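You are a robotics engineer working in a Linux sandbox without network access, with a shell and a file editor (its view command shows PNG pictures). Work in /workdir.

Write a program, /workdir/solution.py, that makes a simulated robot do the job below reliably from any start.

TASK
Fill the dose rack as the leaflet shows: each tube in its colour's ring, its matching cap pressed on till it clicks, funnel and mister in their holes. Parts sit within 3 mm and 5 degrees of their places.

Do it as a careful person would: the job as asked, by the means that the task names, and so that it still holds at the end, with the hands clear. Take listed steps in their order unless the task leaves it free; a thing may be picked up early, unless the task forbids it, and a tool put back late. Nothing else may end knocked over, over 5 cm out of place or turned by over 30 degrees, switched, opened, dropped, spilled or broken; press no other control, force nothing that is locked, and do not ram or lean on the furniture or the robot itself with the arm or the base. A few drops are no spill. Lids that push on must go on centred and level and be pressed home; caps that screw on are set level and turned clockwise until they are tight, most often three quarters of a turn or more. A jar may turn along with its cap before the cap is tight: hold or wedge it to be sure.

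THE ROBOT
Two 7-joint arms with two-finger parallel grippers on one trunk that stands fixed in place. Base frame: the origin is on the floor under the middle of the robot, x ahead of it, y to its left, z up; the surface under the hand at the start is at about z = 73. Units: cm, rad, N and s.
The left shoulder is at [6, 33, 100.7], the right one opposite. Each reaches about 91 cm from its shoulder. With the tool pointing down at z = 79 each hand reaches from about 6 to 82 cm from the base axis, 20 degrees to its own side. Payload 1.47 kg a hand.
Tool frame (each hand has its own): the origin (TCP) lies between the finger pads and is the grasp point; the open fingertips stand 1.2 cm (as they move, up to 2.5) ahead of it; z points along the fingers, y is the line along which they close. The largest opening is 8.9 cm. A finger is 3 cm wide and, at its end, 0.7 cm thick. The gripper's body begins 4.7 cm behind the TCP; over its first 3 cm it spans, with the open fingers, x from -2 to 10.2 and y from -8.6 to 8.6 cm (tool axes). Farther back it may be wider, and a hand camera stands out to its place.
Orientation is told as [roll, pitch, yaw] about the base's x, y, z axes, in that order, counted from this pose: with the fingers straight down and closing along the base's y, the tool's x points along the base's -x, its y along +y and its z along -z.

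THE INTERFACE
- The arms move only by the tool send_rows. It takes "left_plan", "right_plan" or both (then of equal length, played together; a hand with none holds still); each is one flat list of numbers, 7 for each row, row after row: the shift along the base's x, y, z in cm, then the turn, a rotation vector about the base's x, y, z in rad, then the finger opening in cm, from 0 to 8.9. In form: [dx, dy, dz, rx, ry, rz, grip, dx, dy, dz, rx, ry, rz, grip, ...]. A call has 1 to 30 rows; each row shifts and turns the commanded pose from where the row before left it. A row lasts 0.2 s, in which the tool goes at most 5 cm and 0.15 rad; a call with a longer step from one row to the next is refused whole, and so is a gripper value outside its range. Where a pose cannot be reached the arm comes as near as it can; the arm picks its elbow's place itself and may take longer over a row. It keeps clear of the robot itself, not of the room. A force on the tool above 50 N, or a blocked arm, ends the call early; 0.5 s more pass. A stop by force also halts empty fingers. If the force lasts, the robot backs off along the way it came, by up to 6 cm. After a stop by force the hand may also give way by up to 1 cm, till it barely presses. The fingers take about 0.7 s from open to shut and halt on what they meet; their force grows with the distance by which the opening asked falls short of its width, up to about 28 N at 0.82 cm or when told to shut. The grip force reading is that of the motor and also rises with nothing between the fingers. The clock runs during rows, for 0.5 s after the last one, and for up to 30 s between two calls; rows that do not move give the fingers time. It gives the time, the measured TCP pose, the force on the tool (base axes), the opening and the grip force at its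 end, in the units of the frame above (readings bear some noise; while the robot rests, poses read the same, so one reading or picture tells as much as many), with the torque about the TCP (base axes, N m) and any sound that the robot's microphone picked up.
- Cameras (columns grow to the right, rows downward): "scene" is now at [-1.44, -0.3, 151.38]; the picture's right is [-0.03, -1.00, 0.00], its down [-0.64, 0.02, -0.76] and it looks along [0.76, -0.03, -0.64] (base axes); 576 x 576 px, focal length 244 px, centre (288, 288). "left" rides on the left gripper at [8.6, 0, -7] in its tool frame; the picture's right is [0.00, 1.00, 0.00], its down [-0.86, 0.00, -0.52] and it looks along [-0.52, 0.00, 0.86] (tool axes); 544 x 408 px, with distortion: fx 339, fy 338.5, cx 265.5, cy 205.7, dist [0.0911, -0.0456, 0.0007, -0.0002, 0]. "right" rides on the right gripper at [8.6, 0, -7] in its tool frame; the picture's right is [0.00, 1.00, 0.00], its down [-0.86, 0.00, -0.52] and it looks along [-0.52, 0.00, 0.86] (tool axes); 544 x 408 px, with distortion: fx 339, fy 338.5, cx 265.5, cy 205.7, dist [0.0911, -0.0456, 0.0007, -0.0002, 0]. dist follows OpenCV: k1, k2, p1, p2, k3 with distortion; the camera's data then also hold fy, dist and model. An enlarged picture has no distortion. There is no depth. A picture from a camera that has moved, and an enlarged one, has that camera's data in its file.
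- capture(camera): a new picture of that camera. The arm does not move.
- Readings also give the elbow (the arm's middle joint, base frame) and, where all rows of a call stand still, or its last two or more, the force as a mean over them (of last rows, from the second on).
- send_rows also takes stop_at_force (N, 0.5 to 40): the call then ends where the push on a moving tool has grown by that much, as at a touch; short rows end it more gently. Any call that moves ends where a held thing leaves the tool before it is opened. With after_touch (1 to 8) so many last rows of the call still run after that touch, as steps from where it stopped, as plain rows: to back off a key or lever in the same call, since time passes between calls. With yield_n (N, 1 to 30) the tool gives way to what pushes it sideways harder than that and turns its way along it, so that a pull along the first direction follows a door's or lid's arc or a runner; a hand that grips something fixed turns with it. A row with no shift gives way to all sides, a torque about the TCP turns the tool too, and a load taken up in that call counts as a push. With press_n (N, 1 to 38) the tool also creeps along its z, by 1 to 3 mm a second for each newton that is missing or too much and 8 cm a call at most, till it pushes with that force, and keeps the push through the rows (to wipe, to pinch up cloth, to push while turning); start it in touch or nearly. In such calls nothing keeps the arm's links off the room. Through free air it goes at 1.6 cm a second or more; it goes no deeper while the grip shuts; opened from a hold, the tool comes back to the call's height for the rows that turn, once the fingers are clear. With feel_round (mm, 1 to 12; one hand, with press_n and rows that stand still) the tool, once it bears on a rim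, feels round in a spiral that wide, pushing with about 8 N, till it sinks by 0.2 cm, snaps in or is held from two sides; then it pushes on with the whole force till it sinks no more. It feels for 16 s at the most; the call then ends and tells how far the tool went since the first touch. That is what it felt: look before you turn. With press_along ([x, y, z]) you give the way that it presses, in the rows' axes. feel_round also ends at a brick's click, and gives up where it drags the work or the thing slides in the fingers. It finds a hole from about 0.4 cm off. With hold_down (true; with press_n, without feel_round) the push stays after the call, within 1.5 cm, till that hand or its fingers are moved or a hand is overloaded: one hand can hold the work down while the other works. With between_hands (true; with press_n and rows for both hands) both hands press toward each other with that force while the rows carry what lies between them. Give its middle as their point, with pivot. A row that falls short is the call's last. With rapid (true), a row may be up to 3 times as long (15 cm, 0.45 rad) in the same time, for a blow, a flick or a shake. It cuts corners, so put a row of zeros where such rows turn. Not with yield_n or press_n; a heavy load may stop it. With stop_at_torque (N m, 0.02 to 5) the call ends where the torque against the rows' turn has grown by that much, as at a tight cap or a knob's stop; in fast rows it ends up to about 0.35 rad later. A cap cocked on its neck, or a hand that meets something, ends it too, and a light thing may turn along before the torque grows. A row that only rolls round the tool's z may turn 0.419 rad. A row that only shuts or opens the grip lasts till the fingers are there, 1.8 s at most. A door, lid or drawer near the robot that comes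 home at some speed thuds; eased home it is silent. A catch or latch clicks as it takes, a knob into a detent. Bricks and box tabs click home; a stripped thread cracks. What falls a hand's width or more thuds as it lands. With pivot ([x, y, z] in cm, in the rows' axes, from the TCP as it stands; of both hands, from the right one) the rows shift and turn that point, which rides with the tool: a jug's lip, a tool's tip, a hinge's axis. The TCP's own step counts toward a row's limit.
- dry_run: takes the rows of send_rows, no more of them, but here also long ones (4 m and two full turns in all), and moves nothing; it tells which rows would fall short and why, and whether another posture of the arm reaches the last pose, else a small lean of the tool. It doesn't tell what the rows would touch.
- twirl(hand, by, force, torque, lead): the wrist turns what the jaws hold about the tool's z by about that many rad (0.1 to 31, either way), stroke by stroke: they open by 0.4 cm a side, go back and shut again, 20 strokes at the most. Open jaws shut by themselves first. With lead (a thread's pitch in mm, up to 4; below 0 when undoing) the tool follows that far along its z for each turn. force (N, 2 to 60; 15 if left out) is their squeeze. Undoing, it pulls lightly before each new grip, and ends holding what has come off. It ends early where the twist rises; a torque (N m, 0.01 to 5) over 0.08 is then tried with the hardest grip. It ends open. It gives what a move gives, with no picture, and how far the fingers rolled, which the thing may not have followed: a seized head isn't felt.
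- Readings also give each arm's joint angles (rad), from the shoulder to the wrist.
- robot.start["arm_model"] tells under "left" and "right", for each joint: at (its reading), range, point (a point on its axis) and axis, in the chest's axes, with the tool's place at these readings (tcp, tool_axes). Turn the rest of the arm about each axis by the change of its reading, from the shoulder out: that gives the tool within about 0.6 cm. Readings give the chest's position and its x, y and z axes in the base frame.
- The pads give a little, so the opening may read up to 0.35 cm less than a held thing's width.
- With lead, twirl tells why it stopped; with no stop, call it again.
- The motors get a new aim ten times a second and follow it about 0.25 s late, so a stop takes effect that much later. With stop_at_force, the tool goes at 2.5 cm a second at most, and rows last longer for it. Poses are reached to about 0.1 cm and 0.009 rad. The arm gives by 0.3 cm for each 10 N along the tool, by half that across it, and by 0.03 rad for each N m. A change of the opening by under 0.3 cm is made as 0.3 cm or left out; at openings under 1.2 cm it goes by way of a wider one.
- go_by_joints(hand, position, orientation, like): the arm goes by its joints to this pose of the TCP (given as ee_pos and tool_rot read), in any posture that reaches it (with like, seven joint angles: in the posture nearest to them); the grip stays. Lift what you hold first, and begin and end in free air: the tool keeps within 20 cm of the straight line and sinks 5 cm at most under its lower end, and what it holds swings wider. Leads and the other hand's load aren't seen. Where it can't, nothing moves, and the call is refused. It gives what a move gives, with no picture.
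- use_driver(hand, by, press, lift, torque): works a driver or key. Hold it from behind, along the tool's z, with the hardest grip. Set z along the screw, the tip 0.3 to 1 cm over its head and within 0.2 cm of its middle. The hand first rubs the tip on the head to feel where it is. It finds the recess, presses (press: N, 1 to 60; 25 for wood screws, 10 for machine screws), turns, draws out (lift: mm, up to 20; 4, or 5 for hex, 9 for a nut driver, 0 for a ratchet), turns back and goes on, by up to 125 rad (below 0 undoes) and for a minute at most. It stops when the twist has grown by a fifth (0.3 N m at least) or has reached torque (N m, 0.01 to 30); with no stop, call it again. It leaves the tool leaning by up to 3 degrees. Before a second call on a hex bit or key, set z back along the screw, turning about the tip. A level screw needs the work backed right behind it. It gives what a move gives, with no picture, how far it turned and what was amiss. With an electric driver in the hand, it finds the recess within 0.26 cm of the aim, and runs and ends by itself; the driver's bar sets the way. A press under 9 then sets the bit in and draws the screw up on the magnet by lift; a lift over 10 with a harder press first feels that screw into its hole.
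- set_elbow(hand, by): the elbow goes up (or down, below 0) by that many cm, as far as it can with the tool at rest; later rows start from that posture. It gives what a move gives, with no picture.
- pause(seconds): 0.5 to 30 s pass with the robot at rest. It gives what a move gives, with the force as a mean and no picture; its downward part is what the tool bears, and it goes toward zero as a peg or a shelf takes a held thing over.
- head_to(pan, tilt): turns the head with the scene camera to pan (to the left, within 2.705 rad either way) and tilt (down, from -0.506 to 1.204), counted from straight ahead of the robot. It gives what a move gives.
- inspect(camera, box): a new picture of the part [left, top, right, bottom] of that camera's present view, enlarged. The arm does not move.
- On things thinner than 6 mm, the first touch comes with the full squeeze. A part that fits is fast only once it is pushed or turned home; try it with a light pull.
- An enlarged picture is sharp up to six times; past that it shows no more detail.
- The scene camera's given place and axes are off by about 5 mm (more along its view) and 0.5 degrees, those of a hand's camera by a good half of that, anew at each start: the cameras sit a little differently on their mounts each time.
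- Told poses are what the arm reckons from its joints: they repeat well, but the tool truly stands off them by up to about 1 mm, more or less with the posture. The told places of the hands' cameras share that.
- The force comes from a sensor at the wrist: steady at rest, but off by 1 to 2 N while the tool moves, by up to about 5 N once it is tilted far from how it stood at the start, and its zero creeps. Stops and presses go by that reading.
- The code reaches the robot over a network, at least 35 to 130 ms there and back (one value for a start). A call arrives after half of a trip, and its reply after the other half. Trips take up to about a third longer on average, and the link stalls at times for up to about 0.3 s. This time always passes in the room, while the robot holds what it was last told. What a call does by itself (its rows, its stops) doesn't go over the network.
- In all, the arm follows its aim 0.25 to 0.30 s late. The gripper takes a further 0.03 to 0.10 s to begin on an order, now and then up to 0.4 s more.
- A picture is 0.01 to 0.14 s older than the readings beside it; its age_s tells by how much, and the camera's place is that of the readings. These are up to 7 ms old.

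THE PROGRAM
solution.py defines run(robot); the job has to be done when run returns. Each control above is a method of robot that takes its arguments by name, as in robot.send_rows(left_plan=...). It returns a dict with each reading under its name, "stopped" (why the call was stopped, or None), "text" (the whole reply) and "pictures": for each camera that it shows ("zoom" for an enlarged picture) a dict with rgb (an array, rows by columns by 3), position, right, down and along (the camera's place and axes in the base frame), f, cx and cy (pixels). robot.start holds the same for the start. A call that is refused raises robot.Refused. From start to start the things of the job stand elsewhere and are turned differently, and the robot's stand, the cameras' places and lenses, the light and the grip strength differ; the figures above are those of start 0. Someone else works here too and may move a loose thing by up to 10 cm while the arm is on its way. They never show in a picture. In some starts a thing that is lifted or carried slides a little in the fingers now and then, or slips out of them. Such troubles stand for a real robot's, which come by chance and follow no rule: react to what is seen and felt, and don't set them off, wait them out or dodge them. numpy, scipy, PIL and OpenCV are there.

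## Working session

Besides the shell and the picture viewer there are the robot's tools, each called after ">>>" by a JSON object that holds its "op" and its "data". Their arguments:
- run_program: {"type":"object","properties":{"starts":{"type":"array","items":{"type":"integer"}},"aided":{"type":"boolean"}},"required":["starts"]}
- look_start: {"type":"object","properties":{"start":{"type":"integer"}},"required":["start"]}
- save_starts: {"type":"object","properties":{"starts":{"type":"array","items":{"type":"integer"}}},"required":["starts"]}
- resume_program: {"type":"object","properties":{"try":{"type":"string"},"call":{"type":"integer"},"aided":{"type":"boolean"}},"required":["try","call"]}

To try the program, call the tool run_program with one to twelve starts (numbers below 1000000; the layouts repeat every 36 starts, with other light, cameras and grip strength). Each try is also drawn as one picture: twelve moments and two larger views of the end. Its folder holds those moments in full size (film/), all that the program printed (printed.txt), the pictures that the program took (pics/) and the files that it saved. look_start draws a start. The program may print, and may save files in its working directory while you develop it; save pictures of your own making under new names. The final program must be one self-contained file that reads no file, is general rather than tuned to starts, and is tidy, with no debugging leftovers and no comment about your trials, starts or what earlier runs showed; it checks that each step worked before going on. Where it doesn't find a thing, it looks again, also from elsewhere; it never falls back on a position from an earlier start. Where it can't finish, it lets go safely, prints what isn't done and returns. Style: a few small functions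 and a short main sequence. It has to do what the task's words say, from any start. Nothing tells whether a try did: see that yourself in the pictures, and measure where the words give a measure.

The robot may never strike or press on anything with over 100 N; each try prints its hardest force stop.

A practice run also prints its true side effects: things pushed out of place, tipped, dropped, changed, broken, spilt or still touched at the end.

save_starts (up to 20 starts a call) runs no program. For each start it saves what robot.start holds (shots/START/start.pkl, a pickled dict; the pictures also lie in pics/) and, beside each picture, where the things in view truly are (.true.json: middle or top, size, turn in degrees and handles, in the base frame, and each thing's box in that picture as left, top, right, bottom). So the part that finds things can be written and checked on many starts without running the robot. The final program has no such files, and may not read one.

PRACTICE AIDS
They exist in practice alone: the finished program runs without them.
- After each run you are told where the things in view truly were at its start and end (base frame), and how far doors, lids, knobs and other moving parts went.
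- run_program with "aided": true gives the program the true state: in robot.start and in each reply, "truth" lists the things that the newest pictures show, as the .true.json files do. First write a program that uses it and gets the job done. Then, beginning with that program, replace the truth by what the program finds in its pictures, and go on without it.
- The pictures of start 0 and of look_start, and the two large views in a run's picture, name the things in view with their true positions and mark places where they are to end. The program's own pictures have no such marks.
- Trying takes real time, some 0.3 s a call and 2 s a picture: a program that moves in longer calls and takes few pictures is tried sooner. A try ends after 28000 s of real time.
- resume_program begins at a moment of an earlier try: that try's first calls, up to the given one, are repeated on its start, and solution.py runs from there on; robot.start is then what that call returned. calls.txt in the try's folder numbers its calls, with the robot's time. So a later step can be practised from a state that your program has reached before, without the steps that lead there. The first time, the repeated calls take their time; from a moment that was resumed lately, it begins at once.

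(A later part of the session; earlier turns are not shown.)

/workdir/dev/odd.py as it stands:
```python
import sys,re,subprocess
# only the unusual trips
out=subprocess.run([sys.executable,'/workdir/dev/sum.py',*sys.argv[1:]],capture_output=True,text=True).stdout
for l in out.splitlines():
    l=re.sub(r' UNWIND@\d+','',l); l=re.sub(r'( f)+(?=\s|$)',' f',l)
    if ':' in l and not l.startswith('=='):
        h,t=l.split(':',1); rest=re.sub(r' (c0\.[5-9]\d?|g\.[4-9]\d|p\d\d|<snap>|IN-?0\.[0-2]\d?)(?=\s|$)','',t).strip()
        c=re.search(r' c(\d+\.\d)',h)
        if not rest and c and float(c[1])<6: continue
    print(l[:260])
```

>>> {"op": "run_program", "data": {"starts": [216,225,226,227,230,231,233,239]}}

```text
start 216: the program ran to its end; ended at 737 s after 402 calls; force stops 0; side effects: none; picture: runs/022_start216/film.png
truly, at the start (base frame, cm): walnut dose rack middle [61.5, -7.5, 75.7], turned -90.0 degrees; red dose tube middle [75.4, -21.3, 78.2], turned -72.0 degrees; yellow dose tube middle [79.8, 4.7, 78.2], turned 69.0 degrees; blue dose tube middle [71.2, -29.6, 78.2], turned -8.0 degrees; pink dose tube middle [73.1, -9.5, 78.2], turned 144.0 degrees; green dose tube middle [70.5, 37.7, 77.2], turned 19.0 degrees; purple dose tube middle [80.8, -30.4, 78.2], turned 17.0 degrees; orange dose tube middle [63.2, -29.4, 78.2], turned 104.0 degrees; white dose tube middle [67.9, 17.5, 78.2], turned 9.0 degrees; bean funnel middle [63.1, -44.7, 76.8], turned -113.0 degrees; bean mister middle [77.2, 22.3, 77.8], turned -73.0 degrees; red tube cap middle [50.5, 6.8, 75.0], turned -96.0 degrees; yellow tube cap middle [54.2, -29.0, 75.0], turned -90.0 degrees; blue tube cap middle [48.4, 21.9, 74.1], turned 37.0 degrees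; pink tube cap middle [61.7, -36.5, 75.0], turned -90.0 degrees; green tube cap middle [47.4, -39.1, 74.0], turned 97.0 degrees
truly, at the end (base frame, cm): walnut dose rack middle [61.5, -7.5, 75.7], turned -90.0 degrees; red dose tube middle [58.6, 4.2, 79.5], turned -28.0 degrees; yellow dose tube middle [58.6, -1.6, 79.5], turned 57.0 degrees; blue dose tube middle [58.6, -7.2, 79.5], turned 36.0 degrees; pink dose tube middle [58.6, -13.0, 79.5], turned 96.0 degrees; green dose tube middle [64.6, 4.2, 79.5], turned -108.0 degrees; purple dose tube middle [64.7, -1.6, 79.5], turned 66.0 degrees; white dose tube middle [64.7, -13.0, 79.5], turned -112.0 degrees; bean funnel middle [64.4, -19.1, 78.1], turned -160.0 degrees; bean mister middle [58.3, -19.2, 79.1], turned -152.0 degrees; red tube cap middle [58.6, 4.2, 84.0], turned 179.0 degrees; yellow tube cap middle [58.6, -1.6, 84.0], turned -105.0 degrees; blue tube cap middle [58.6, -7.2, 84.0], turned -24.0 degrees; pink tube cap middle [58.6, -13.0, 84.0], turned -100.0 degrees; green tube cap middle [64.6, 4.2, 84.0], turned 4.0 degrees; purple tube cap middle [64.7, -1.6, 84.0], turned 176.0 degrees
The rack is filled.

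start 225: the program ran to its end; ended at 714 s after 383 calls; force stops 0; side effects: none; picture: runs/022_start225/film.png
truly, at the start (base frame, cm): walnut dose rack middle [56.5, -7.5, 75.7], turned -90.0 degrees; red dose tube middle [70.3, -34.6, 78.2], turned 43.0 degrees; yellow dose tube middle [70.8, -14.6, 78.2], turned -174.0 degrees; blue dose tube middle [66.0, -19.7, 78.2], turned -90.0 degrees; pink dose tube middle [66.7, 12.8, 78.2], turned -173.0 degrees; green dose tube middle [62.8, 39.0, 77.2], turned -26.0 degrees; purple dose tube middle [76.5, -33.7, 78.2], turned 70.0 degrees; orange dose tube middle [62.6, -26.4, 78.2], turned 103.0 degrees; white dose tube middle [67.4, 32.0, 78.2], turned -41.0 degrees; bean funnel middle [76.0, -43.0, 76.8], turned -177.0 degrees; bean mister middle [65.4, 24.2, 77.8], turned 79.0 degrees; red tube cap middle [54.7, 27.4, 75.0], turned -122.0 degrees; yellow tube cap middle [42.6, -29.1, 74.0], turned -3.0 degrees; blue tube cap middle [45.1, 17.3, 75.0], turned -91.0 degrees; pink tube cap middle [54.5, -44.2, 75.0], turned 85.0 degrees; green tube cap middle [49.2, -31.3, 75.0], turned 84.0 degrees
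truly, at the end (base frame, cm): walnut dose rack middle [56.5, -7.5, 75.7], turned -90.0 degrees; red dose tube middle [53.6, 4.1, 79.5], turned -121.0 degrees; yellow dose tube middle [53.6, -1.5, 79.5], turned 132.0 degrees; blue dose tube middle [53.5, -7.2, 79.5], turned 59.0 degrees; pink dose tube middle [53.6, -12.9, 79.5], turned 92.0 degrees; green dose tube middle [59.6, 4.2, 79.5], turned -156.0 degrees; orange dose tube middle [59.6, -7.2, 79.5], turned 106.0 degrees; white dose tube middle [59.6, -12.9, 79.5], turned -42.0 degrees; bean funnel middle [59.3, -19.0, 78.1], turned -54.0 degrees; bean mister middle [53.3, -19.1, 79.1], turned 95.0 degrees; red tube cap middle [53.6, 4.1, 84.0], turned 162.0 degrees; yellow tube cap middle [53.6, -1.5, 84.0], turned -104.0 degrees; blue tube cap middle [53.5, -7.2, 84.0], turned -58.0 degrees; pink tube cap middle [53.6, -12.9, 84.0], turned 63.0 degrees; green tube cap middle [59.6, 4.2, 84.0], turned -167.0 degrees; purple tube cap middle [59.6, -1.5, 84.0], turned 38.0 degrees
The rack is filled.

start 226: the program ran to its end; ended at 735 s after 401 calls; force stops 0; side effects: none; picture: runs/022_start226/film.png
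truly, at the start (base frame, cm): walnut dose rack middle [51.4, -13.8, 75.7], turned 47.0 degrees; red dose tube middle [68.0, -41.5, 78.2], turned 99.0 degrees; yellow dose tube middle [70.9, -4.8, 78.2], turned -146.0 degrees; pink dose tube middle [72.4, 10.6, 78.2], turned -111.0 degrees; green dose tube middle [74.2, 27.8, 78.2], turned -67.0 degrees; purple dose tube middle [74.8, -31.0, 78.2], turned 166.0 degrees; orange dose tube middle [64.0, -35.5, 78.2], turned 0.0 degrees; white dose tube middle [65.3, 28.4, 78.2], turned -80.0 degrees; bean funnel middle [59.1, -52.6, 76.8], turned 118.0 degrees; bean mister middle [80.5, 20.6, 76.8], turned -123.0 degrees; red tube cap middle [55.8, 26.1, 75.0], turned -156.0 degrees; yellow tube cap middle [42.0, -35.3, 74.0], turned -95.0 degrees; blue tube cap middle [41.7, 11.2, 74.0], turned -68.0 degrees; pink tube cap middle [51.2, -42.1, 75.0], turned 2.0 degrees; green tube cap middle [56.7, -34.0, 75.0], turned -90.0 degrees; purple tube cap middle [47.8, 25.3, 75.0], turned 71.0 degrees
truly, at the end (base frame, cm): walnut dose rack middle [51.4, -13.8, 75.7], turned 47.0 degrees; red dose tube middle [45.8, -24.5, 79.5], turned 28.0 degrees; yellow dose tube middle [49.7, -20.3, 79.5], turned -67.0 degrees; blue dose tube middle [53.6, -16.0, 79.5], turned -167.0 degrees; pink dose tube middle [57.5, -11.8, 79.5], turned -140.0 degrees; green dose tube middle [41.3, -20.3, 79.5], turned 113.0 degrees; purple dose tube middle [45.2, -16.1, 79.5], turned -53.0 degrees; orange dose tube middle [49.1, -11.8, 79.5], turned 69.0 degrees; white dose tube middle [53.0, -7.7, 79.5], turned -125.0 degrees; bean funnel middle [57.3, -3.3, 78.1], turned 148.0 degrees; bean mister middle [61.7, -7.3, 79.1], turned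 111.0 degrees; red tube cap middle [45.8, -24.5, 84.0], turned 60.0 degrees; yellow tube cap middle [49.7, -20.3, 84.0], turned 179.0 degrees; blue tube cap middle [53.6, -16.0, 84.0], turned 4.0 degrees; pink tube cap middle [57.5, -11.8, 84.0], turned -126.0 degrees; green tube cap middle [41.3, -20.3, 84.0], turned 47.0 degrees
The rack is filled.

start 227: the program ran to its end; ended at 696 s after 383 calls; force stops 0; side effects: none; picture: runs/022_start227/film.png
truly, at the start (base frame, cm): walnut dose rack middle [56.5, 2.5, 75.7], turned -90.0 degrees; red dose tube middle [72.3, -25.6, 78.2], turned -139.0 degrees; yellow dose tube middle [71.8, 26.7, 78.2], turned -156.0 degrees; blue dose tube middle [67.4, -12.1, 78.2], turned -3.0 degrees; pink dose tube middle [74.4, 4.3, 78.2], turned 85.0 degrees; green dose tube middle [73.2, 36.9, 78.2], turned -154.0 degrees; purple dose tube middle [68.7, -19.6, 78.2], turned 2.0 degrees; orange dose tube middle [62.0, -25.9, 78.2], turned 10.0 degrees; white dose tube middle [66.9, 43.8, 78.2], turned -132.0 degrees; bean funnel middle [73.8, -36.9, 76.8], turned -135.0 degrees; bean mister middle [60.9, 36.5, 77.8], turned -15.0 degrees; red tube cap middle [41.0, 32.4, 74.0], turned -120.0 degrees; yellow tube cap middle [45.5, -33.6, 75.0], turned 156.0 degrees; blue tube cap middle [55.0, 34.6, 75.0], turned -115.0 degrees; pink tube cap middle [51.7, -26.4, 75.0], turned -165.0 degrees; green tube cap middle [56.7, -19.0, 75.0], turned -90.0 degrees
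truly, at the end (base frame, cm): walnut dose rack middle [56.5, 2.5, 75.7], turned -90.0 degrees; red dose tube middle [53.6, 14.1, 79.5], turned -33.0 degrees; yellow dose tube middle [53.6, 8.4, 79.5], turned -134.0 degrees; blue dose tube middle [53.6, 2.7, 79.5], turned -29.0 degrees; pink dose tube middle [53.6, -3.0, 79.5], turned 148.0 degrees; green dose tube middle [59.6, 14.1, 79.5], turned -161.0 degrees; purple dose tube middle [59.6, 8.5, 79.5], turned 129.0 degrees; orange dose tube middle [59.6, 2.7, 79.5], turned 126.0 degrees; white dose tube middle [59.6, -3.0, 79.5], turned 163.0 degrees; bean funnel middle [59.4, -9.1, 78.1], turned 64.0 degrees; bean mister middle [53.4, -9.1, 79.1], turned 6.0 degrees; red tube cap middle [53.6, 14.1, 84.0], turned -95.0 degrees; yellow tube cap middle [53.6, 8.4, 84.0], turned 101.0 degrees; blue tube cap middle [53.6, 2.7, 84.0], turned 147.0 degrees; pink tube cap middle [53.6, -3.0, 84.0], turned 157.0 degrees; green tube cap middle [59.6, 14.1, 84.0], turned 38.0 degrees
The rack is filled.

start 230: the program ran to its end; ended at 671 s after 382 calls; force stops 0; side effects: none; picture: runs/022_start230/film.png
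truly, at the start (base frame, cm): walnut dose rack middle [53.6, -9.0, 75.7], turned -92.0 degrees; red dose tube middle [67.1, -35.2, 78.2], turned -36.0 degrees; yellow dose tube middle [64.6, -10.7, 78.2], turned -42.0 degrees; blue dose tube middle [73.4, -34.1, 78.2], turned -78.0 degrees; pink dose tube middle [70.5, 13.7, 78.2], turned 8.0 degrees; green dose tube middle [71.4, 34.0, 78.2], turned -30.0 degrees; purple dose tube middle [60.3, -28.1, 78.2], turned -102.0 degrees; orange dose tube middle [64.6, -19.8, 78.2], turned -71.0 degrees; white dose tube middle [67.7, 21.7, 78.2], turned -3.0 degrees; bean funnel middle [68.4, -47.6, 76.8], turned -93.0 degrees; bean mister middle [71.0, 28.4, 77.8], turned 38.0 degrees; red tube cap middle [56.7, 14.0, 75.0], turned -90.0 degrees; yellow tube cap middle [40.3, -35.8, 74.0], turned 127.0 degrees; blue tube cap middle [48.0, 25.8, 75.0], turned 17.0 degrees; pink tube cap middle [55.1, -34.4, 75.0], turned -141.0 degrees; green tube cap middle [48.7, -45.0, 75.0], turned -110.0 degrees
truly, at the end (base frame, cm): walnut dose rack middle [53.6, -9.0, 75.7], turned -92.0 degrees; red dose tube middle [51.2, 2.7, 79.5], turned -55.0 degrees; yellow dose tube middle [50.9, -3.0, 79.5], turned -17.0 degrees; blue dose tube middle [50.7, -8.6, 79.5], turned -118.0 degrees; pink dose tube middle [50.5, -14.4, 79.5], turned 21.0 degrees; green dose tube middle [57.1, 2.5, 79.5], turned 140.0 degrees; purple dose tube middle [56.9, -3.1, 79.5], turned -40.0 degrees; orange dose tube middle [56.7, -8.9, 79.5], turned -66.0 degrees; white dose tube middle [56.5, -14.5, 79.5], turned -130.0 degrees; bean funnel middle [56.1, -20.7, 78.1], turned 134.0 degrees; bean mister middle [50.0, -20.4, 79.1], turned 39.0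 degrees; red tube cap middle [51.2, 2.7, 84.0], turned 118.0 degrees; yellow tube cap middle [50.9, -3.0, 84.0], turned 67.0 degrees; blue tube cap middle [50.7, -8.6, 84.0], turned -85.0 degrees; pink tube cap middle [50.5, -14.4, 84.0], turned -156.0 degrees; green tube cap middle [57.1, 2.5, 84.0], turned -1.0 degrees
The rack is filled.

start 231: the program ran to its end; ended at 791 s after 431 calls; force stops 0; side effects: none; picture: runs/022_start231/film.png
truly, at the start (base frame, cm): walnut dose rack middle [49.7, -4.8, 75.3], turned 1.0 degrees; red dose tube middle [73.9, -17.9, 78.2], turned -177.0 degrees; yellow dose tube middle [70.5, -6.9, 78.2], turned 46.0 degrees; blue dose tube middle [65.3, -24.3, 78.2], turned 46.0 degrees; pink dose tube middle [73.7, 6.1, 78.2], turned 153.0 degrees; green dose tube middle [66.9, 35.7, 78.2], turned -164.0 degrees; purple dose tube middle [72.2, -29.9, 78.2], turned -32.0 degrees; orange dose tube middle [67.5, -18.0, 78.2], turned 7.0 degrees; white dose tube middle [73.1, 31.9, 78.2], turned 57.0 degrees; bean funnel middle [63.7, -33.1, 76.8], turned -13.0 degrees; bean mister middle [61.4, 31.8, 77.8], turned -22.0 degrees; red tube cap middle [56.7, 19.0, 75.0], turned -90.0 degrees; yellow tube cap middle [55.2, -38.5, 75.0], turned -178.0 degrees; blue tube cap middle [41.5, 28.5, 74.0], turned 57.0 degrees; pink tube cap middle [41.7, -36.3, 74.0], turned -39.0 degrees; green tube cap middle [56.7, -24.0, 75.0], turned -90.0 degrees
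truly, at the end (base frame, cm): walnut dose rack middle [49.8, -4.8, 75.3], turned 1.0 degrees; red dose tube middle [38.2, -8.1, 78.6], turned -24.0 degrees; yellow dose tube middle [43.8, -7.9, 78.8], turned -128.0 degrees; blue dose tube middle [49.5, -7.8, 79.0], turned 42.0 degrees; pink dose tube middle [55.2, -7.6, 79.2], turned 82.0 degrees; green dose tube middle [38.0, -2.0, 78.6], turned -130.0 degrees; purple dose tube middle [43.8, -2.0, 78.8], turned 31.0 degrees; orange dose tube middle [49.5, -1.7, 79.0], turned -42.0 degrees; white dose tube middle [55.1, -1.7, 79.2], turned 75.0 degrees; bean funnel middle [61.3, -1.8, 78.1], turned -89.0 degrees; bean mister middle [61.3, -7.8, 79.0], turned -67.0 degrees; red tube cap middle [38.0, -8.1, 83.1], turned -77.0 degrees; yellow tube cap middle [43.7, -7.9, 83.3], turned -172.0 degrees; blue tube cap middle [49.4, -7.8, 83.5], turned 175.0 degrees; pink tube cap middle [55.1, -7.7, 83.7], turned 49.0 degrees; green tube cap middle [37.8, -2.0, 83.1], turned -80.0 degrees
The rack is filled.

start 233: the program ran to its end; ended at 715 s after 383 calls; force stops 0; side effects: none; picture: runs/022_start233/film.png
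truly, at the start (base frame, cm): walnut dose rack middle [56.1, -3.7, 75.7], turned 133.0 degrees; red dose tube middle [78.8, -16.5, 78.2], turned -4.0 degrees; yellow dose tube middle [79.1, 14.8, 78.2], turned 149.0 degrees; blue dose tube middle [71.0, -30.0, 78.2], turned -81.0 degrees; pink dose tube middle [69.1, 15.6, 78.2], turned 53.0 degrees; green dose tube middle [77.3, 31.0, 78.2], turned -148.0 degrees; purple dose tube middle [75.8, -24.2, 78.2], turned 52.0 degrees; orange dose tube middle [70.0, -24.0, 78.2], turned -90.0 degrees; white dose tube middle [69.7, 30.0, 78.2], turned 32.0 degrees; bean funnel middle [75.7, -38.6, 76.8], turned -164.0 degrees; bean mister middle [74.9, 39.3, 77.8], turned 87.0 degrees; red tube cap middle [48.4, 25.8, 74.1], turned -32.0 degrees; yellow tube cap middle [49.0, -39.1, 74.6], turned -151.0 degrees; blue tube cap middle [48.4, 17.8, 74.4], turned -108.0 degrees; pink tube cap middle [60.1, -40.9, 75.0], turned 167.0 degrees; green tube cap middle [46.0, -22.7, 74.0], turned -168.0 degrees
truly, at the end (base frame, cm): walnut dose rack middle [56.1, -3.7, 75.7], turned 133.0 degrees; red dose tube middle [66.4, -10.1, 79.5], turned -17.0 degrees; yellow dose tube middle [62.5, -5.9, 79.5], turned 84.0 degrees; blue dose tube middle [58.5, -1.7, 79.5], turned -67.0 degrees; pink dose tube middle [54.4, 2.4, 79.5], turned -165.0 degrees; green dose tube middle [62.0, -14.1, 79.5], turned 174.0 degrees; purple dose tube middle [58.1, -10.1, 79.5], turned -21.0 degrees; orange dose tube middle [54.1, -5.9, 79.5], turned -110.0 degrees; white dose tube middle [50.1, -1.9, 79.5], turned 60.0 degrees; bean funnel middle [46.2, 2.9, 78.1], turned -159.0 degrees; bean mister middle [50.5, 6.8, 79.1], turned 28.0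 degrees; red tube cap middle [66.4, -10.1, 84.0], turned 61.0 degrees; yellow tube cap middle [62.5, -5.9, 84.0], turned 116.0 degrees; blue tube cap middle [58.5, -1.7, 84.0], turned 166.0 degrees; pink tube cap middle [54.4, 2.4, 84.0], turned -109.0 degrees; green tube cap middle [62.0, -14.1, 84.0], turned -77.0 degrees
The rack is filled.

start 239: the program ran to its end; ended at 805 s after 435 calls; force stops 0; side effects: none; picture: runs/022_start239/film.png
truly, at the start (base frame, cm): walnut dose rack middle [56.5, 2.5, 75.7], turned -90.0 degrees; red dose tube middle [66.6, -25.3, 78.2], turned -88.0 degrees; yellow dose tube middle [71.5, 12.1, 78.2], turned -17.0 degrees; blue dose tube middle [65.9, -18.1, 78.2], turned 134.0 degrees; pink dose tube middle [72.4, 25.3, 78.2], turned -153.0 degrees; green dose tube middle [63.3, 48.2, 77.2], turned 67.0 degrees; purple dose tube middle [74.1, -24.1, 78.2], turned -54.0 degrees; orange dose tube middle [71.2, -9.8, 78.2], turned 41.0 degrees; white dose tube middle [66.7, 34.5, 78.2], turned 34.0 degrees; bean funnel middle [64.0, -37.6, 76.8], turned 157.0 degrees; bean mister middle [78.3, 33.4, 76.8], turned 48.0 degrees; red tube cap middle [45.1, 17.0, 75.0], turned -140.0 degrees; yellow tube cap middle [49.2, -19.0, 75.0], turned -90.0 degrees; blue tube cap middle [43.3, 32.4, 74.4], turned -122.0 degrees; pink tube cap middle [48.2, -36.3, 75.0], turned -9.0 degrees; green tube cap middle [56.2, -36.0, 75.0], turned 89.0 degrees
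truly, at the end (base frame, cm): walnut dose rack middle [56.5, 2.5, 75.7], turned -90.0 degrees; red dose tube middle [53.6, 14.2, 79.5], turned 0.0 degrees; yellow dose tube middle [53.6, 8.3, 79.5], turned 87.0 degrees; blue dose tube middle [53.5, 2.7, 79.5], turned 148.0 degrees; pink dose tube middle [53.5, -3.0, 79.5], turned -49.0 degrees; green dose tube middle [59.6, 14.0, 79.5], turned -36.0 degrees; purple dose tube middle [59.6, 8.3, 79.5], turned -10.0 degrees; orange dose tube middle [59.6, 2.6, 79.5], turned 155.0 degrees; white dose tube middle [59.6, -3.0, 79.5], turned -91.0 degrees; bean funnel middle [59.4, -9.1, 78.1], turned 123.0 degrees; bean mister middle [53.3, -9.1, 79.1], turned 146.0 degrees; red tube cap middle [53.6, 14.2, 84.0], turned -102.0 degrees; yellow tube cap middle [53.6, 8.3, 84.0], turned 163.0 degrees; blue tube cap middle [53.5, 2.7, 84.0], turned 109.0 degrees; pink tube cap middle [53.5, -3.0, 84.0], turned 119.0 degrees; green tube cap middle [59.6, 14.0, 84.0], turned -12.0 degrees
The rack is filled.
```

```bash
cd /workdir && cp solution.py mine/ok_022.py; python dev/odd.py 022
```

```text
== 022_start216
 cal [61.54 -7.41 77.49] tilt0.0 az-70 misfit 0.54  f
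303 t567 yellow cap right c2.6 beta-0 [ 54.2 -28.8 73.9]: c0.91 FETCH-FAIL f
402 t737 ('none', []):
end 402 737 1082
== 022_start225
 cal [56.48 -7.41 77.53] tilt0.1 az-90 misfit 0.51  f
383 t714 ('none', []):
end 383 714 1037
== 022_start226
 cal [ 51.45 -13.77  77.54] tilt0.1 az145 misfit 0.45  f
92 t191 green tube left c0.2 beta10 [74.2 27.8 74.0]: c0.82 g.73 g.69 IN-0.3
133 t263 orange cap right c2.5 beta-0 [48.9 6.0 74.0]: c0.77 FETCH-FAIL f
171 t337 purple cap left c3.2 beta-0 [47.8 25.3 73.9]: c0.68 g.71 g.72 p16 <snap> IN-0.37
190 t369 green cap right c3.5 beta-0 [ 56.7 -33.9 73.9]: c0.64 g.80 g.78 p16 p27 <snap> IN-0.61
401 t735 ('none', []):
end 401 735 1128
== 022_start227
 cal [56.6   2.6  77.51] tilt0.1 az108 misfit 0.88  f
383 t696 ('none', []):
end 383 696 1078
== 022_start230
 cal [53.66 -8.98 77.52] tilt0.1 az55 misfit 0.52  f
41 t69 white tube left c0.2 beta10 [67.7 21.7 74.0]: c0.89 g.68/SLID0.78 g.67/SLID0.75 IN0.04
93 t193 green tube left c0.0 beta-0 [71.4 33.9 73.9]: c0.7 g.42/SLID0.71 STRAYED@100 g.65 g.62 IN0.03
212 t390 blue tube right c0.9 beta10 [ 73.4 -34.0 73.9]: c0.92 g.74 g.67/SLID0.75 IN0.04
246 t448 red tube right c0.8 beta-0 [ 67.1 -35.1 74.0]: c0.85 g.77/SLID0.84 g.71/SLID0.79 IN0.07
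382 t671 ('none', []):
end 382 671 1086
== 022_start231
 cal [49.66 -4.8  77.01] tilt2.0 az179 misfit 0.66  f f(orange cap 0.55) f f(orange cap 0.55) f
160 t316 orange cap right c2.8 beta-0 [43.8 16.5 73.4] tilt22.0 az179: c0.77 g.37 g.36 p16 <snap> IN-0.07
200 t392 green cap right c2.7 beta-0 [ 56.6 -23.9 73.9]: c0.73 FETCH-FAIL f
431 t791 ('none', []):
end 431 791 1188
== 022_start233
 cal [56.07 -3.64 77.55] tilt0.1 az-120 misfit 0.87  f
112 t227 white cap right c2.5 beta-0 [ 61.7 -31.2 74.0]: c0.98 g.88 g.84 p16 <snap> IN-0.31
190 t358 pink tube left c0.0 beta-0 [69.1 15.6 74.0]: c0.89 g.79 g.77 feel IN0.12
208 t411 blue tube right c0.9 beta-0 [ 70.9 -29.9 74.0]: c0.86 g.60/SLID0.82 g.81 IN-0.13
304 t575 yellow cap right c6.1 beta-20 [ 49.3 -38.9 73.6] tilt28.1 az-176: c0.91 g.72 g.72 p16 p27 <snap> IN-0.07
383 t715 ('none', []):
end 383 715 1132
== 022_start239
 cal [56.53  2.52 77.52] tilt0.0 az-141 misfit 0.58  f
41 t69 white tube left c0.0 beta-0 [66.6 34.5 74.0]: c0.95 g.71/SLID0.78 g.70/SLID0.76 p10 INSERT-FAIL0.47 g.75 g.79 IN0.05
318 t591 yellow cap left c2.9 beta-0 [ 49.2 -18.9 74.0]: c0.85 STOP@324(the held thing left the tool; the commanded pose is now the ) TRAVELFAIL@324 setdown f
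338 t627 yellow cap left c3.3 beta-10 [ 49.2 -18.9 74. ]: c0.83 STOP@344(the held thing left the tool; the commanded pose is now the ) TRAVELFAIL@344 setdown f
435 t804 ('none', []):
end 435 804 1169
```

View /workdir/runs/022_start231/film.png

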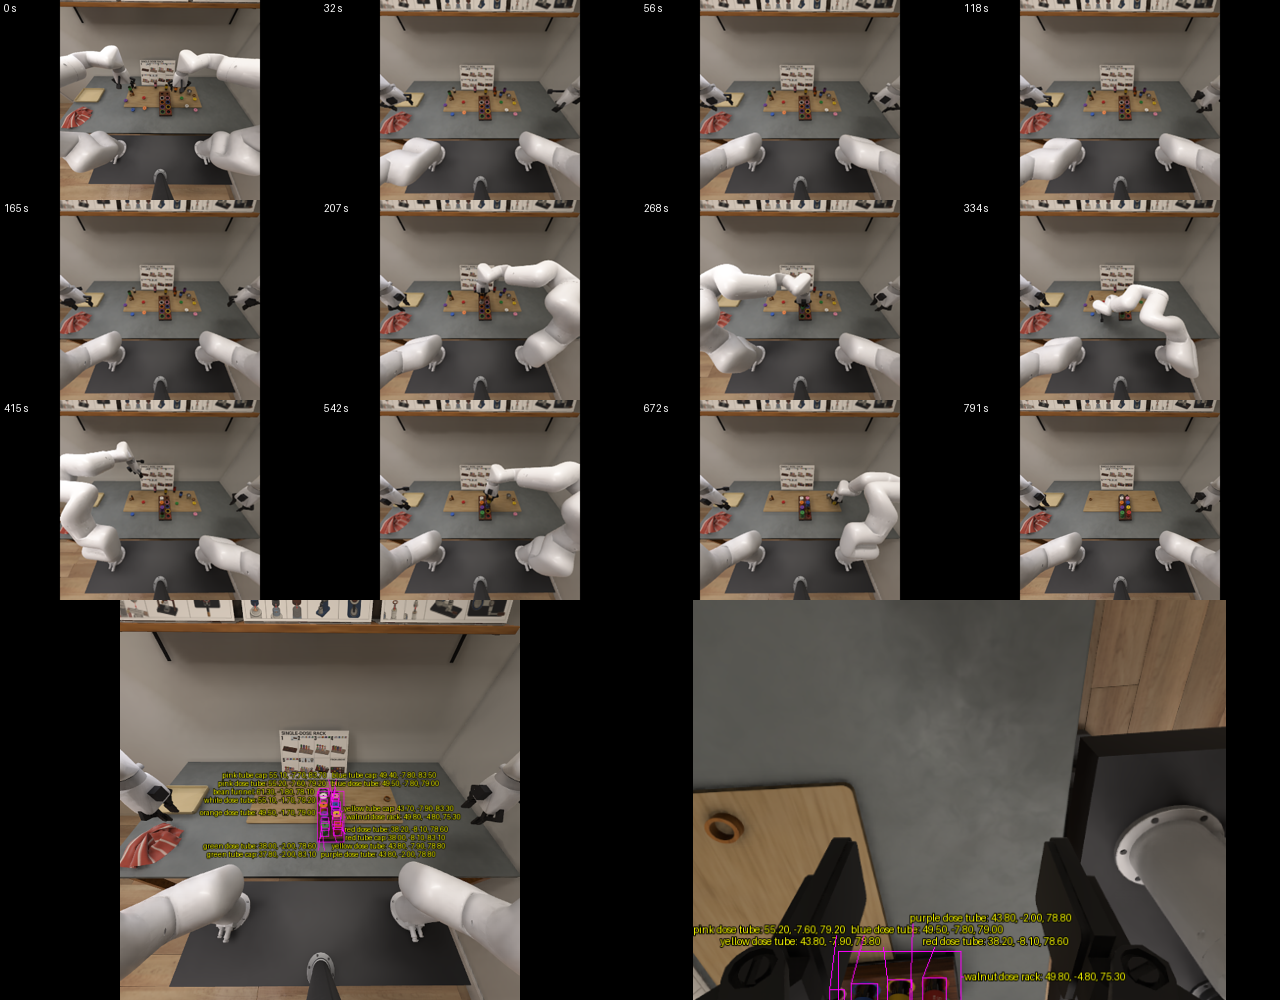

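>>> {"op": "run_program", "data": {"starts": [240,245,248,250,251,247,235,246]}}

```text
start 240: the program ran to its end; ended at 735 s after 392 calls; force stops 0; side effects: none; picture: runs/023_start240/film.png
truly, at the start (base frame, cm): walnut dose rack middle [46.9, -23.4, 75.3], turned -3.0 degrees; red dose tube middle [66.9, -39.8, 78.2], turned -99.0 degrees; yellow dose tube middle [67.5, -2.0, 78.2], turned 179.0 degrees; blue dose tube middle [72.5, -41.5, 78.2], turned -90.0 degrees; pink dose tube middle [72.6, -10.1, 78.2], turned -58.0 degrees; green dose tube middle [70.2, 18.3, 78.2], turned 5.0 degrees; purple dose tube middle [75.1, -30.7, 78.2], turned 46.0 degrees; orange dose tube middle [68.7, -22.8, 78.2], turned -37.0 degrees; white dose tube middle [81.2, 19.8, 77.2], turned -70.0 degrees; bean funnel middle [59.1, -53.3, 76.8], turned 139.0 degrees; bean mister middle [63.8, 21.4, 77.8], turned -164.0 degrees; red tube cap middle [55.1, 28.9, 75.0], turned 100.0 degrees; yellow tube cap middle [41.7, -36.2, 74.0], turned -118.0 degrees; blue tube cap middle [42.2, 5.9, 74.0], turned 16.0 degrees; pink tube cap middle [43.4, -42.5, 74.1], turned 72.0 degrees; green tube cap middle [51.6, -35.7, 75.0], turned 57.0 degrees
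truly, at the end (base frame, cm): walnut dose rack middle [47.0, -23.4, 75.3], turned -4.0 degrees; red dose tube middle [35.1, -25.8, 78.6], turned -124.0 degrees; yellow dose tube middle [40.8, -25.9, 78.8], turned 81.0 degrees; blue dose tube middle [46.4, -26.3, 79.0], turned -164.0 degrees; pink dose tube middle [52.2, -26.8, 79.2], turned 30.0 degrees; green dose tube middle [35.4, -19.7, 78.6], turned 25.0 degrees; purple dose tube middle [41.2, -20.1, 78.8], turned -74.0 degrees; orange dose tube middle [46.8, -20.4, 79.0], turned 79.0 degrees; white dose tube middle [52.6, -20.7, 79.2], turned -131.0 degrees; bean funnel middle [58.7, -21.2, 78.1], turned 83.0 degrees; bean mister middle [58.1, -27.4, 79.0], turned -5.0 degrees; red tube cap middle [34.9, -25.8, 83.1], turned 108.0 degrees; yellow tube cap middle [40.7, -25.9, 83.3], turned -67.0 degrees; blue tube cap middle [46.3, -26.3, 83.5], turned -35.0 degrees; pink tube cap middle [52.0, -26.8, 83.7], turned -134.0 degrees; green tube cap middle [35.2, -19.7, 83.1], turned 52.0 degrees
The rack is filled.

start 245: the program ran to its end; ended at 745 s after 387 calls; force stops 0; side effects: none; picture: runs/023_start245/film.png
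truly, at the start (base frame, cm): walnut dose rack middle [61.5, -12.5, 75.7], turned -90.0 degrees; red dose tube middle [76.2, -34.7, 78.2], turned -120.0 degrees; yellow dose tube middle [77.5, -14.6, 78.2], turned 108.0 degrees; blue dose tube middle [77.5, -41.5, 78.2], turned -90.0 degrees; pink dose tube middle [77.6, 7.7, 78.2], turned -43.0 degrees; green dose tube middle [69.4, 28.2, 78.2], turned 18.0 degrees; purple dose tube middle [67.5, -33.6, 78.2], turned -163.0 degrees; orange dose tube middle [74.1, -25.5, 78.2], turned -75.0 degrees; white dose tube middle [73.3, 16.3, 78.2], turned -82.0 degrees; bean funnel middle [71.1, -53.3, 76.8], turned -124.0 degrees; bean mister middle [79.4, 25.0, 77.8], turned -99.0 degrees; red tube cap middle [59.1, 27.0, 75.0], turned -111.0 degrees; yellow tube cap middle [48.6, -42.1, 74.5], turned 23.0 degrees; blue tube cap middle [45.8, 11.8, 74.0], turned 126.0 degrees; pink tube cap middle [47.6, -33.9, 74.0], turned -58.0 degrees; green tube cap middle [48.7, -48.4, 74.5], turned 63.0 degrees
truly, at the end (base frame, cm): walnut dose rack middle [61.6, -12.5, 75.7], turned -90.0 degrees; red dose tube middle [58.6, -0.9, 79.5], turned -174.0 degrees; yellow dose tube middle [58.5, -6.6, 79.5], turned 46.0 degrees; blue dose tube middle [58.7, -12.2, 79.5], turned -112.0 degrees; pink dose tube middle [58.6, -17.9, 79.5], turned 16.0 degrees; green dose tube middle [64.7, -0.8, 79.5], turned -134.0 degrees; purple dose tube middle [64.6, -6.5, 79.5], turned -17.0 degrees; orange dose tube middle [64.7, -12.2, 79.5], turned 173.0 degrees; white dose tube middle [64.6, -18.0, 79.5], turned 166.0 degrees; bean funnel middle [64.4, -24.1, 78.1], turned 75.0 degrees; bean mister middle [58.3, -24.2, 79.1], turned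 -34.0 degrees; red tube cap middle [58.6, -0.9, 84.0], turned 107.0 degrees; yellow tube cap middle [58.5, -6.6, 84.0], turned -70.0 degrees; blue tube cap middle [58.7, -12.2, 84.0], turned 88.0 degrees; pink tube cap middle [58.6, -17.9, 84.0], turned 66.0 degrees; green tube cap middle [64.7, -0.8, 84.0], turned 0.0 degrees
The rack is filled.

start 248: the program ran to its end; ended at 693 s after 384 calls; force stops 0; side effects: none; picture: runs/023_start248/film.png
truly, at the start (base frame, cm): walnut dose rack middle [61.5, -2.5, 75.7], turned -90.0 degrees; red dose tube middle [64.1, -23.0, 78.2], turned -39.0 degrees; yellow dose tube middle [65.4, 18.0, 78.2], turned 158.0 degrees; blue dose tube middle [81.4, -27.7, 78.2], turned -165.0 degrees; pink dose tube middle [75.1, 5.2, 78.2], turned -42.0 degrees; green dose tube middle [81.2, 29.9, 78.2], turned 86.0 degrees; purple dose tube middle [73.3, -13.2, 78.2], turned -54.0 degrees; orange dose tube middle [72.6, -28.9, 78.2], turned -40.0 degrees; white dose tube middle [72.4, 28.6, 78.2], turned 136.0 degrees; bean funnel middle [75.7, -39.3, 76.8], turned -100.0 degrees; bean mister middle [73.1, 38.7, 77.8], turned -31.0 degrees; red tube cap middle [46.1, 31.1, 74.0], turned 58.0 degrees; yellow tube cap middle [44.4, -32.4, 74.0], turned -178.0 degrees; blue tube cap middle [61.1, 23.8, 75.0], turned 99.0 degrees; pink tube cap middle [61.7, -36.0, 75.0], turned 73.0 degrees; green tube cap middle [50.5, -22.6, 75.0], turned 84.0 degrees
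truly, at the end (base frame, cm): walnut dose rack middle [61.5, -2.5, 75.7], turned -90.0 degrees; red dose tube middle [58.6, 9.1, 79.5], turned -71.0 degrees; yellow dose tube middle [58.6, 3.4, 79.5], turned -38.0 degrees; blue dose tube middle [58.6, -2.3, 79.5], turned 83.0 degrees; pink dose tube middle [58.6, -7.9, 79.5], turned -61.0 degrees; green dose tube middle [64.6, 9.2, 79.5], turned 15.0 degrees; purple dose tube middle [64.5, 3.4, 79.5], turned -2.0 degrees; orange dose tube middle [64.6, -2.2, 79.5], turned -50.0 degrees; white dose tube middle [64.6, -8.0, 79.5], turned 85.0 degrees; bean funnel middle [64.4, -14.1, 78.1], turned 91.0 degrees; bean mister middle [58.3, -14.0, 79.1], turned -59.0 degrees; red tube cap middle [58.6, 9.1, 84.0], turned 116.0 degrees; yellow tube cap middle [58.6, 3.4, 84.0], turned 127.0 degrees; blue tube cap middle [58.6, -2.3, 84.0], turned -52.0 degrees; pink tube cap middle [58.6, -7.9, 84.0], turned 158.0 degrees; green tube cap middle [64.6, 9.2, 84.0], turned 45.0 degrees
The rack is filled.

start 250: the program ran to its end; ended at 690 s after 381 calls; force stops 0; side effects: none; picture: runs/023_start250/film.png
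truly, at the start (base frame, cm): walnut dose rack middle [55.3, -7.2, 75.7], turned -60.0 degrees; red dose tube middle [70.0, -36.5, 78.2], turned -90.0 degrees; yellow dose tube middle [73.7, -6.9, 78.2], turned 53.0 degrees; blue dose tube middle [75.5, -34.3, 78.2], turned 78.0 degrees; pink dose tube middle [74.1, -16.0, 78.2], turned -88.0 degrees; green dose tube middle [78.8, 32.6, 78.2], turned -164.0 degrees; purple dose tube middle [72.5, -22.4, 78.2], turned 131.0 degrees; orange dose tube middle [81.7, -34.2, 78.2], turned 51.0 degrees; white dose tube middle [71.8, 25.2, 78.2], turned -102.0 degrees; bean funnel middle [74.4, -46.7, 76.8], turned 12.0 degrees; bean mister middle [65.2, 38.7, 76.8], turned 82.0 degrees; red tube cap middle [59.0, 18.6, 75.0], turned 61.0 degrees; yellow tube cap middle [58.8, -32.4, 75.0], turned 74.0 degrees; blue tube cap middle [54.9, 26.5, 75.0], turned -80.0 degrees; pink tube cap middle [47.8, -37.5, 74.0], turned -54.0 degrees; green tube cap middle [58.9, -43.2, 75.0], turned 104.0 degrees
truly, at the end (base frame, cm): walnut dose rack middle [55.3, -7.2, 75.7], turned -60.0 degrees; red dose tube middle [46.9, 1.4, 79.5], turned -13.0 degrees; yellow dose tube middle [49.7, -3.6, 79.5], turned 7.0 degrees; blue dose tube middle [52.7, -8.5, 79.5], turned 57.0 degrees; pink dose tube middle [55.5, -13.4, 79.5], turned -44.0 degrees; green dose tube middle [52.1, 4.4, 79.5], turned 106.0 degrees; purple dose tube middle [55.1, -0.6, 79.5], turned 126.0 degrees; orange dose tube middle [57.8, -5.6, 79.5], turned -54.0 degrees; white dose tube middle [60.7, -10.5, 79.5], turned -155.0 degrees; bean funnel middle [63.6, -15.8, 78.1], turned 124.0 degrees; bean mister middle [58.3, -18.8, 79.1], turned 105.0 degrees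; red tube cap middle [46.9, 1.4, 84.0], turned 1.0 degrees; yellow tube cap middle [49.7, -3.6, 84.0], turned -175.0 degrees; blue tube cap middle [52.7, -8.5, 84.0], turned 136.0 degrees; pink tube cap middle [55.5, -13.4, 84.0], turned 6.0 degrees; green tube cap middle [52.1, 4.4, 84.0], turned -135.0 degrees
The rack is filled.

start 251: the program ran to its end; ended at 729 s after 407 calls; force stops 0; side effects: none; picture: runs/023_start251/film.png
truly, at the start (base frame, cm): walnut dose rack middle [54.1, -11.7, 75.3], turned -8.0 degrees; red dose tube middle [65.0, -41.5, 78.2], turned -90.0 degrees; yellow dose tube middle [59.7, 6.7, 78.2], turned -141.0 degrees; blue dose tube middle [72.5, -41.5, 78.2], turned -90.0 degrees; pink dose tube middle [74.4, 1.1, 78.2], turned -33.0 degrees; green dose tube middle [63.2, 15.0, 78.2], turned -101.0 degrees; purple dose tube middle [68.0, -32.7, 78.2], turned 68.0 degrees; orange dose tube middle [67.3, -24.1, 78.2], turned -6.0 degrees; white dose tube middle [68.5, 26.1, 78.2], turned -39.0 degrees; bean funnel middle [74.0, -52.9, 76.8], turned -26.0 degrees; bean mister middle [61.9, 32.2, 76.8], turned -62.0 degrees; red tube cap middle [43.7, 6.2, 74.5], turned -118.0 degrees; yellow tube cap middle [45.8, -33.1, 75.0], turned -136.0 degrees; blue tube cap middle [41.9, 16.1, 74.0], turned -167.0 degrees; pink tube cap middle [56.9, -33.9, 75.0], turned -20.0 degrees; green tube cap middle [50.5, -44.9, 75.0], turned 165.0 degrees
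truly, at the end (base frame, cm): walnut dose rack middle [54.1, -11.7, 75.3], turned -8.0 degrees; red dose tube middle [42.1, -12.9, 78.7], turned -34.0 degrees; yellow dose tube middle [47.7, -13.8, 78.9], turned -94.0 degrees; blue dose tube middle [53.4, -14.6, 79.1], turned -106.0 degrees; pink dose tube middle [59.0, -15.5, 79.2], turned -68.0 degrees; green dose tube middle [43.0, -7.0, 78.7], turned -57.0 degrees; purple dose tube middle [48.6, -7.9, 78.9], turned 5.0 degrees; orange dose tube middle [54.2, -8.7, 79.1], turned -95.0 degrees; white dose tube middle [59.9, -9.4, 79.3], turned -26.0 degrees; bean funnel middle [65.8, -10.5, 78.1], turned 125.0 degrees; bean mister middle [65.1, -16.5, 79.0], turned -115.0 degrees; red tube cap middle [42.0, -12.9, 83.2], turned -98.0 degrees; yellow tube cap middle [47.6, -13.8, 83.4], turned -102.0 degrees; blue tube cap middle [53.3, -14.6, 83.6], turned 136.0 degrees; pink tube cap middle [58.9, -15.5, 83.8], turned 47.0 degrees; green tube cap middle [42.8, -7.0, 83.2], turned -151.0 degrees
The rack is filled.

start 247: the program ran to its end; ended at 1016 s after 506 calls; force stops 0; side effects: none; picture: runs/023_start247/film.png
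truly, at the start (base frame, cm): walnut dose rack middle [60.9, -3.7, 75.3], turned 2.0 degrees; red dose tube middle [84.3, -18.2, 78.2], turned 40.0 degrees; yellow dose tube middle [80.2, 0.4, 78.2], turned 137.0 degrees; blue dose tube middle [68.6, -15.5, 78.2], turned 110.0 degrees; pink dose tube middle [85.1, -7.1, 78.2], turned -86.0 degrees; green dose tube middle [74.0, 41.0, 74.8], turned -2.0 degrees; purple dose tube middle [73.2, -23.3, 78.2], turned 12.0 degrees; orange dose tube middle [71.9, -33.2, 78.2], turned -157.0 degrees; white dose tube middle [72.5, 25.2, 78.2], turned 141.0 degrees; bean funnel middle [69.6, -54.3, 75.1], turned 142.0 degrees; bean mister middle [86.8, 24.2, 77.8], turned 64.0 degrees; red tube cap middle [52.7, 13.4, 74.0], turned -20.0 degrees; yellow tube cap middle [63.9, -46.2, 75.0], turned 132.0 degrees; blue tube cap middle [62.6, 34.2, 75.0], turned 124.0 degrees; pink tube cap middle [50.5, -38.4, 74.0], turned -152.0 degrees; green tube cap middle [65.3, -34.3, 75.0], turned 11.0 degrees
truly, at the end (base frame, cm): walnut dose rack middle [61.0, -3.7, 75.3], turned 2.0 degrees; red dose tube middle [49.4, -7.1, 78.6], turned -160.0 degrees; yellow dose tube middle [55.0, -6.8, 78.8], turned -119.0 degrees; blue dose tube middle [60.7, -6.7, 79.0], turned -14.0 degrees; pink dose tube middle [66.4, -6.5, 79.2], turned -24.0 degrees; green dose tube middle [49.2, -1.1, 78.6], turned -1.0 degrees; purple dose tube middle [54.9, -0.9, 78.8], turned -111.0 degrees; orange dose tube middle [60.5, -0.7, 79.0], turned -117.0 degrees; white dose tube middle [66.2, -0.6, 79.2], turned -146.0 degrees; bean funnel middle [72.5, -0.4, 78.1], turned 53.0 degrees; bean mister middle [72.4, -6.5, 79.0], turned -26.0 degrees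; red tube cap middle [49.2, -7.1, 83.1], turned 19.0 degrees; yellow tube cap middle [54.9, -6.8, 83.3], turned -125.0 degrees; blue tube cap middle [60.6, -6.7, 83.5], turned 45.0 degrees; pink tube cap middle [66.2, -6.5, 83.7], turned -90.0 degrees; green tube cap middle [49.0, -1.1, 83.1], turned -17.0 degrees
The rack is filled.

start 235: the program ran to its end; ended at 730 s after 405 calls; force stops 0; side effects: none; picture: runs/023_start235/film.png
truly, at the start (base frame, cm): walnut dose rack middle [52.7, 1.2, 75.4], turned 28.0 degrees; red dose tube middle [62.6, -26.3, 78.2], turned -74.0 degrees; yellow dose tube middle [68.4, 23.7, 78.2], turned 163.0 degrees; blue dose tube middle [74.5, -10.5, 78.2], turned -51.0 degrees; pink dose tube middle [73.0, 5.5, 78.2], turned 144.0 degrees; green dose tube middle [76.4, 40.1, 78.2], turned 142.0 degrees; purple dose tube middle [74.4, -24.9, 78.2], turned -144.0 degrees; orange dose tube middle [66.0, -21.0, 78.2], turned -2.0 degrees; white dose tube middle [65.8, 50.3, 74.8], turned -178.0 degrees; bean funnel middle [74.8, -37.0, 76.8], turned 53.0 degrees; bean mister middle [78.2, 34.0, 76.8], turned -116.0 degrees; red tube cap middle [52.8, 37.7, 75.0], turned -10.0 degrees; yellow tube cap middle [49.2, -19.0, 75.0], turned -90.0 degrees; blue tube cap middle [51.9, 26.8, 75.0], turned 125.0 degrees; pink tube cap middle [55.4, -23.7, 75.0], turned 147.0 degrees; green tube cap middle [44.0, -32.8, 74.6], turned 151.0 degrees
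truly, at the end (base frame, cm): walnut dose rack middle [52.8, 1.1, 75.4], turned 28.0 degrees; red dose tube middle [43.7, -6.9, 78.8], turned 23.0 degrees; yellow dose tube middle [48.8, -4.4, 79.0], turned -109.0 degrees; blue dose tube middle [53.9, -1.7, 79.2], turned -87.0 degrees; pink dose tube middle [58.9, 1.1, 79.4], turned 100.0 degrees; green dose tube middle [41.0, -1.6, 78.7], turned -13.0 degrees; purple dose tube middle [46.0, 1.2, 78.9], turned 93.0 degrees; orange dose tube middle [51.0, 3.8, 79.1], turned -26.0 degrees; white dose tube middle [56.1, 6.4, 79.3], turned -109.0 degrees; bean funnel middle [61.7, 9.0, 78.1], turned 117.0 degrees; bean mister middle [64.4, 3.6, 79.2], turned 123.0 degrees; red tube cap middle [43.5, -6.9, 83.3], turned -86.0 degrees; yellow tube cap middle [48.6, -4.4, 83.5], turned -24.0 degrees; blue tube cap middle [53.7, -1.7, 83.7], turned 131.0 degrees; pink tube cap middle [58.7, 1.1, 83.9], turned 98.0 degrees; green tube cap middle [40.8, -1.6, 83.2], turned -32.0 degrees
The rack is filled.

start 246: the program ran to its end; ended at 711 s after 386 calls; force stops 0; side effects: none; picture: runs/023_start246/film.png
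truly, at the start (base frame, cm): walnut dose rack middle [56.5, 2.5, 75.7], turned -90.0 degrees; red dose tube middle [69.2, -13.5, 78.2], turned 72.0 degrees; yellow dose tube middle [70.4, 26.3, 78.2], turned 82.0 degrees; blue dose tube middle [59.8, -23.5, 78.2], turned 17.0 degrees; pink dose tube middle [71.0, 13.4, 78.2], turned 50.0 degrees; green dose tube middle [64.6, 51.0, 74.8], turned 3.0 degrees; purple dose tube middle [67.1, -25.2, 78.2], turned 151.0 degrees; orange dose tube middle [74.8, -20.0, 78.2], turned -90.0 degrees; white dose tube middle [71.6, 43.8, 78.2], turned -48.0 degrees; bean funnel middle [59.6, -38.3, 76.8], turned -41.0 degrees; bean mister middle [67.8, 32.4, 77.8], turned 7.0 degrees; red tube cap middle [47.8, 36.9, 75.0], turned 4.0 degrees; yellow tube cap middle [53.0, -18.5, 75.0], turned 52.0 degrees; blue tube cap middle [40.1, 34.2, 74.0], turned 89.0 degrees; pink tube cap middle [41.4, -31.7, 74.0], turned 113.0 degrees; green tube cap middle [41.0, -18.8, 74.0], turned -147.0 degrees
truly, at the end (base frame, cm): walnut dose rack middle [56.5, 2.5, 75.7], turned -90.0 degrees; red dose tube middle [53.6, 14.1, 79.5], turned 160.0 degrees; yellow dose tube middle [53.6, 8.4, 79.5], turned 26.0 degrees; blue dose tube middle [53.6, 2.8, 79.5], turned -15.0 degrees; pink dose tube middle [53.6, -3.1, 79.5], turned 76.0 degrees; green dose tube middle [59.6, 14.1, 79.5], turned 127.0 degrees; purple dose tube middle [59.6, 8.5, 79.5], turned 149.0 degrees; orange dose tube middle [59.6, 2.6, 79.5], turned -25.0 degrees; white dose tube middle [59.6, -2.9, 79.5], turned -131.0 degrees; bean funnel middle [59.4, -9.2, 78.1], turned -154.0 degrees; bean mister middle [53.2, -9.2, 79.1], turned -139.0 degrees; red tube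 cap middle [53.6, 14.1, 84.0], turned 51.0 degrees; yellow tube cap middle [53.6, 8.4, 84.0], turned 127.0 degrees; blue tube cap middle [53.6, 2.8, 84.0], turned -23.0 degrees; pink tube cap middle [53.6, -3.1, 84.0], turned -142.0 degrees; green tube cap middle [59.6, 14.1, 84.0], turned 98.0 degrees
The rack is filled.
```

```bash
cd /workdir; python dev/odd.py 023 | grep -v "^ cal\|none\|^end" | cut -c1-200
```

```text
== 023_start235
154 t312 purple cap right c2.8 beta-0 [45.9 19.9 73.9]: c0.8 g.77 g.75 p16 <snap> IN-0.06 dry!
173 t342 green cap left c4.0 beta-20 [ 44.9 -32.8 74.4] tilt64.6 az176: c0.9 FETCH-FAIL
== 023_start240
261 t491 pink cap right c6.7 beta-30 [ 43.3 -42.5 73.1] tilt5.4 az-170 stop [57.5 -1.5 74. ]: c0.85 g.86 setdown
353 t653 mister right c2.7 beta-30 [63.7 21.3 74. ]: c0.79 g.59 g.49 feel IN-0.01
== 023_start245
151 t306 purple cap right c2.5 beta-0 [44.5 5.2 73.0]: c0.87 g.72 g.73 p16 p27 p38 <snap> IN-1.05
172 t345 green cap right c6.5 beta-20 [ 49.3 -48.6 73.2] tilt25.5 az-178: c0.94 g.80 g.79 p16 p27 <snap> IN-0.11
215 t428 blue tube right c1.1 beta10 [ 77.5 -41.5 73.9]: c0.9 g.76 g.70/SLID0.80 IN0.05
308 t591 yellow cap right c5.3 beta-20 [ 49. -42.0 73.5] tilt23.9 az-178: c0.98 g.78 g.74 feel <snap> p16 IN-0.3
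== 023_start246
214 t405 blue tube right c0.8 beta-0 [ 59.7 -23.5 74.0]: c0.89 g.81 g.71/SLID0.78 IN0.01
== 023_start247
180 t396 purple cap left c2.5 beta-0 [64.4 8.5 73.9]: c0.84 FETCH-FAIL f
355 t722 yellow cap right c2.8 beta-0 [ 63.8 -46.2 74.0]: c0.81 <thud> STOP@361(the held thing left the tool; the commanded pose is now the ) TRAVELFAIL@361 setdown f
375 t758 yellow cap right c2.8 beta-0 [ 59.7 -27.6 73.9]: c0.86 <thud> STOP@381(the held thing left the tool; the commanded pose is now the ) TRAVELFAIL@381 setdown f
436 t862 mister left c6.4 beta-40 [86.9 24.1 73.8] stop [41. 16.5 73. ]: c0.75 g.55 setdown
473 t936 funnel right c7.3 beta-50 [ 69.9 -51.7 74.3] tilt72.5 az-105 stop [41. 16.5 73. ]: c0.83 g.85 setdown
== 023_start248
== 023_start250
322 t589 red cap left c2.5 beta-0 [58.9 18.6 74.0]: c0.91 g.78 g.75 p16 p27 <snap> IN-0.67
== 023_start251
186 t342 pink tube left c1.4 beta-20 [74.2 1.1 73.9]: c0.92 g.76 g.39/SLID0.48 IN0.05
258 t467 pink cap right c2.5 beta-0 [ 56.7 -33.7 73.9]: c0.83 FETCH-FAIL f
354 t626 mister left c4.4 beta-20 [61.8 32.2 72.9] stop [38. 12. 73.]: c0.85 g.51 setdown
```

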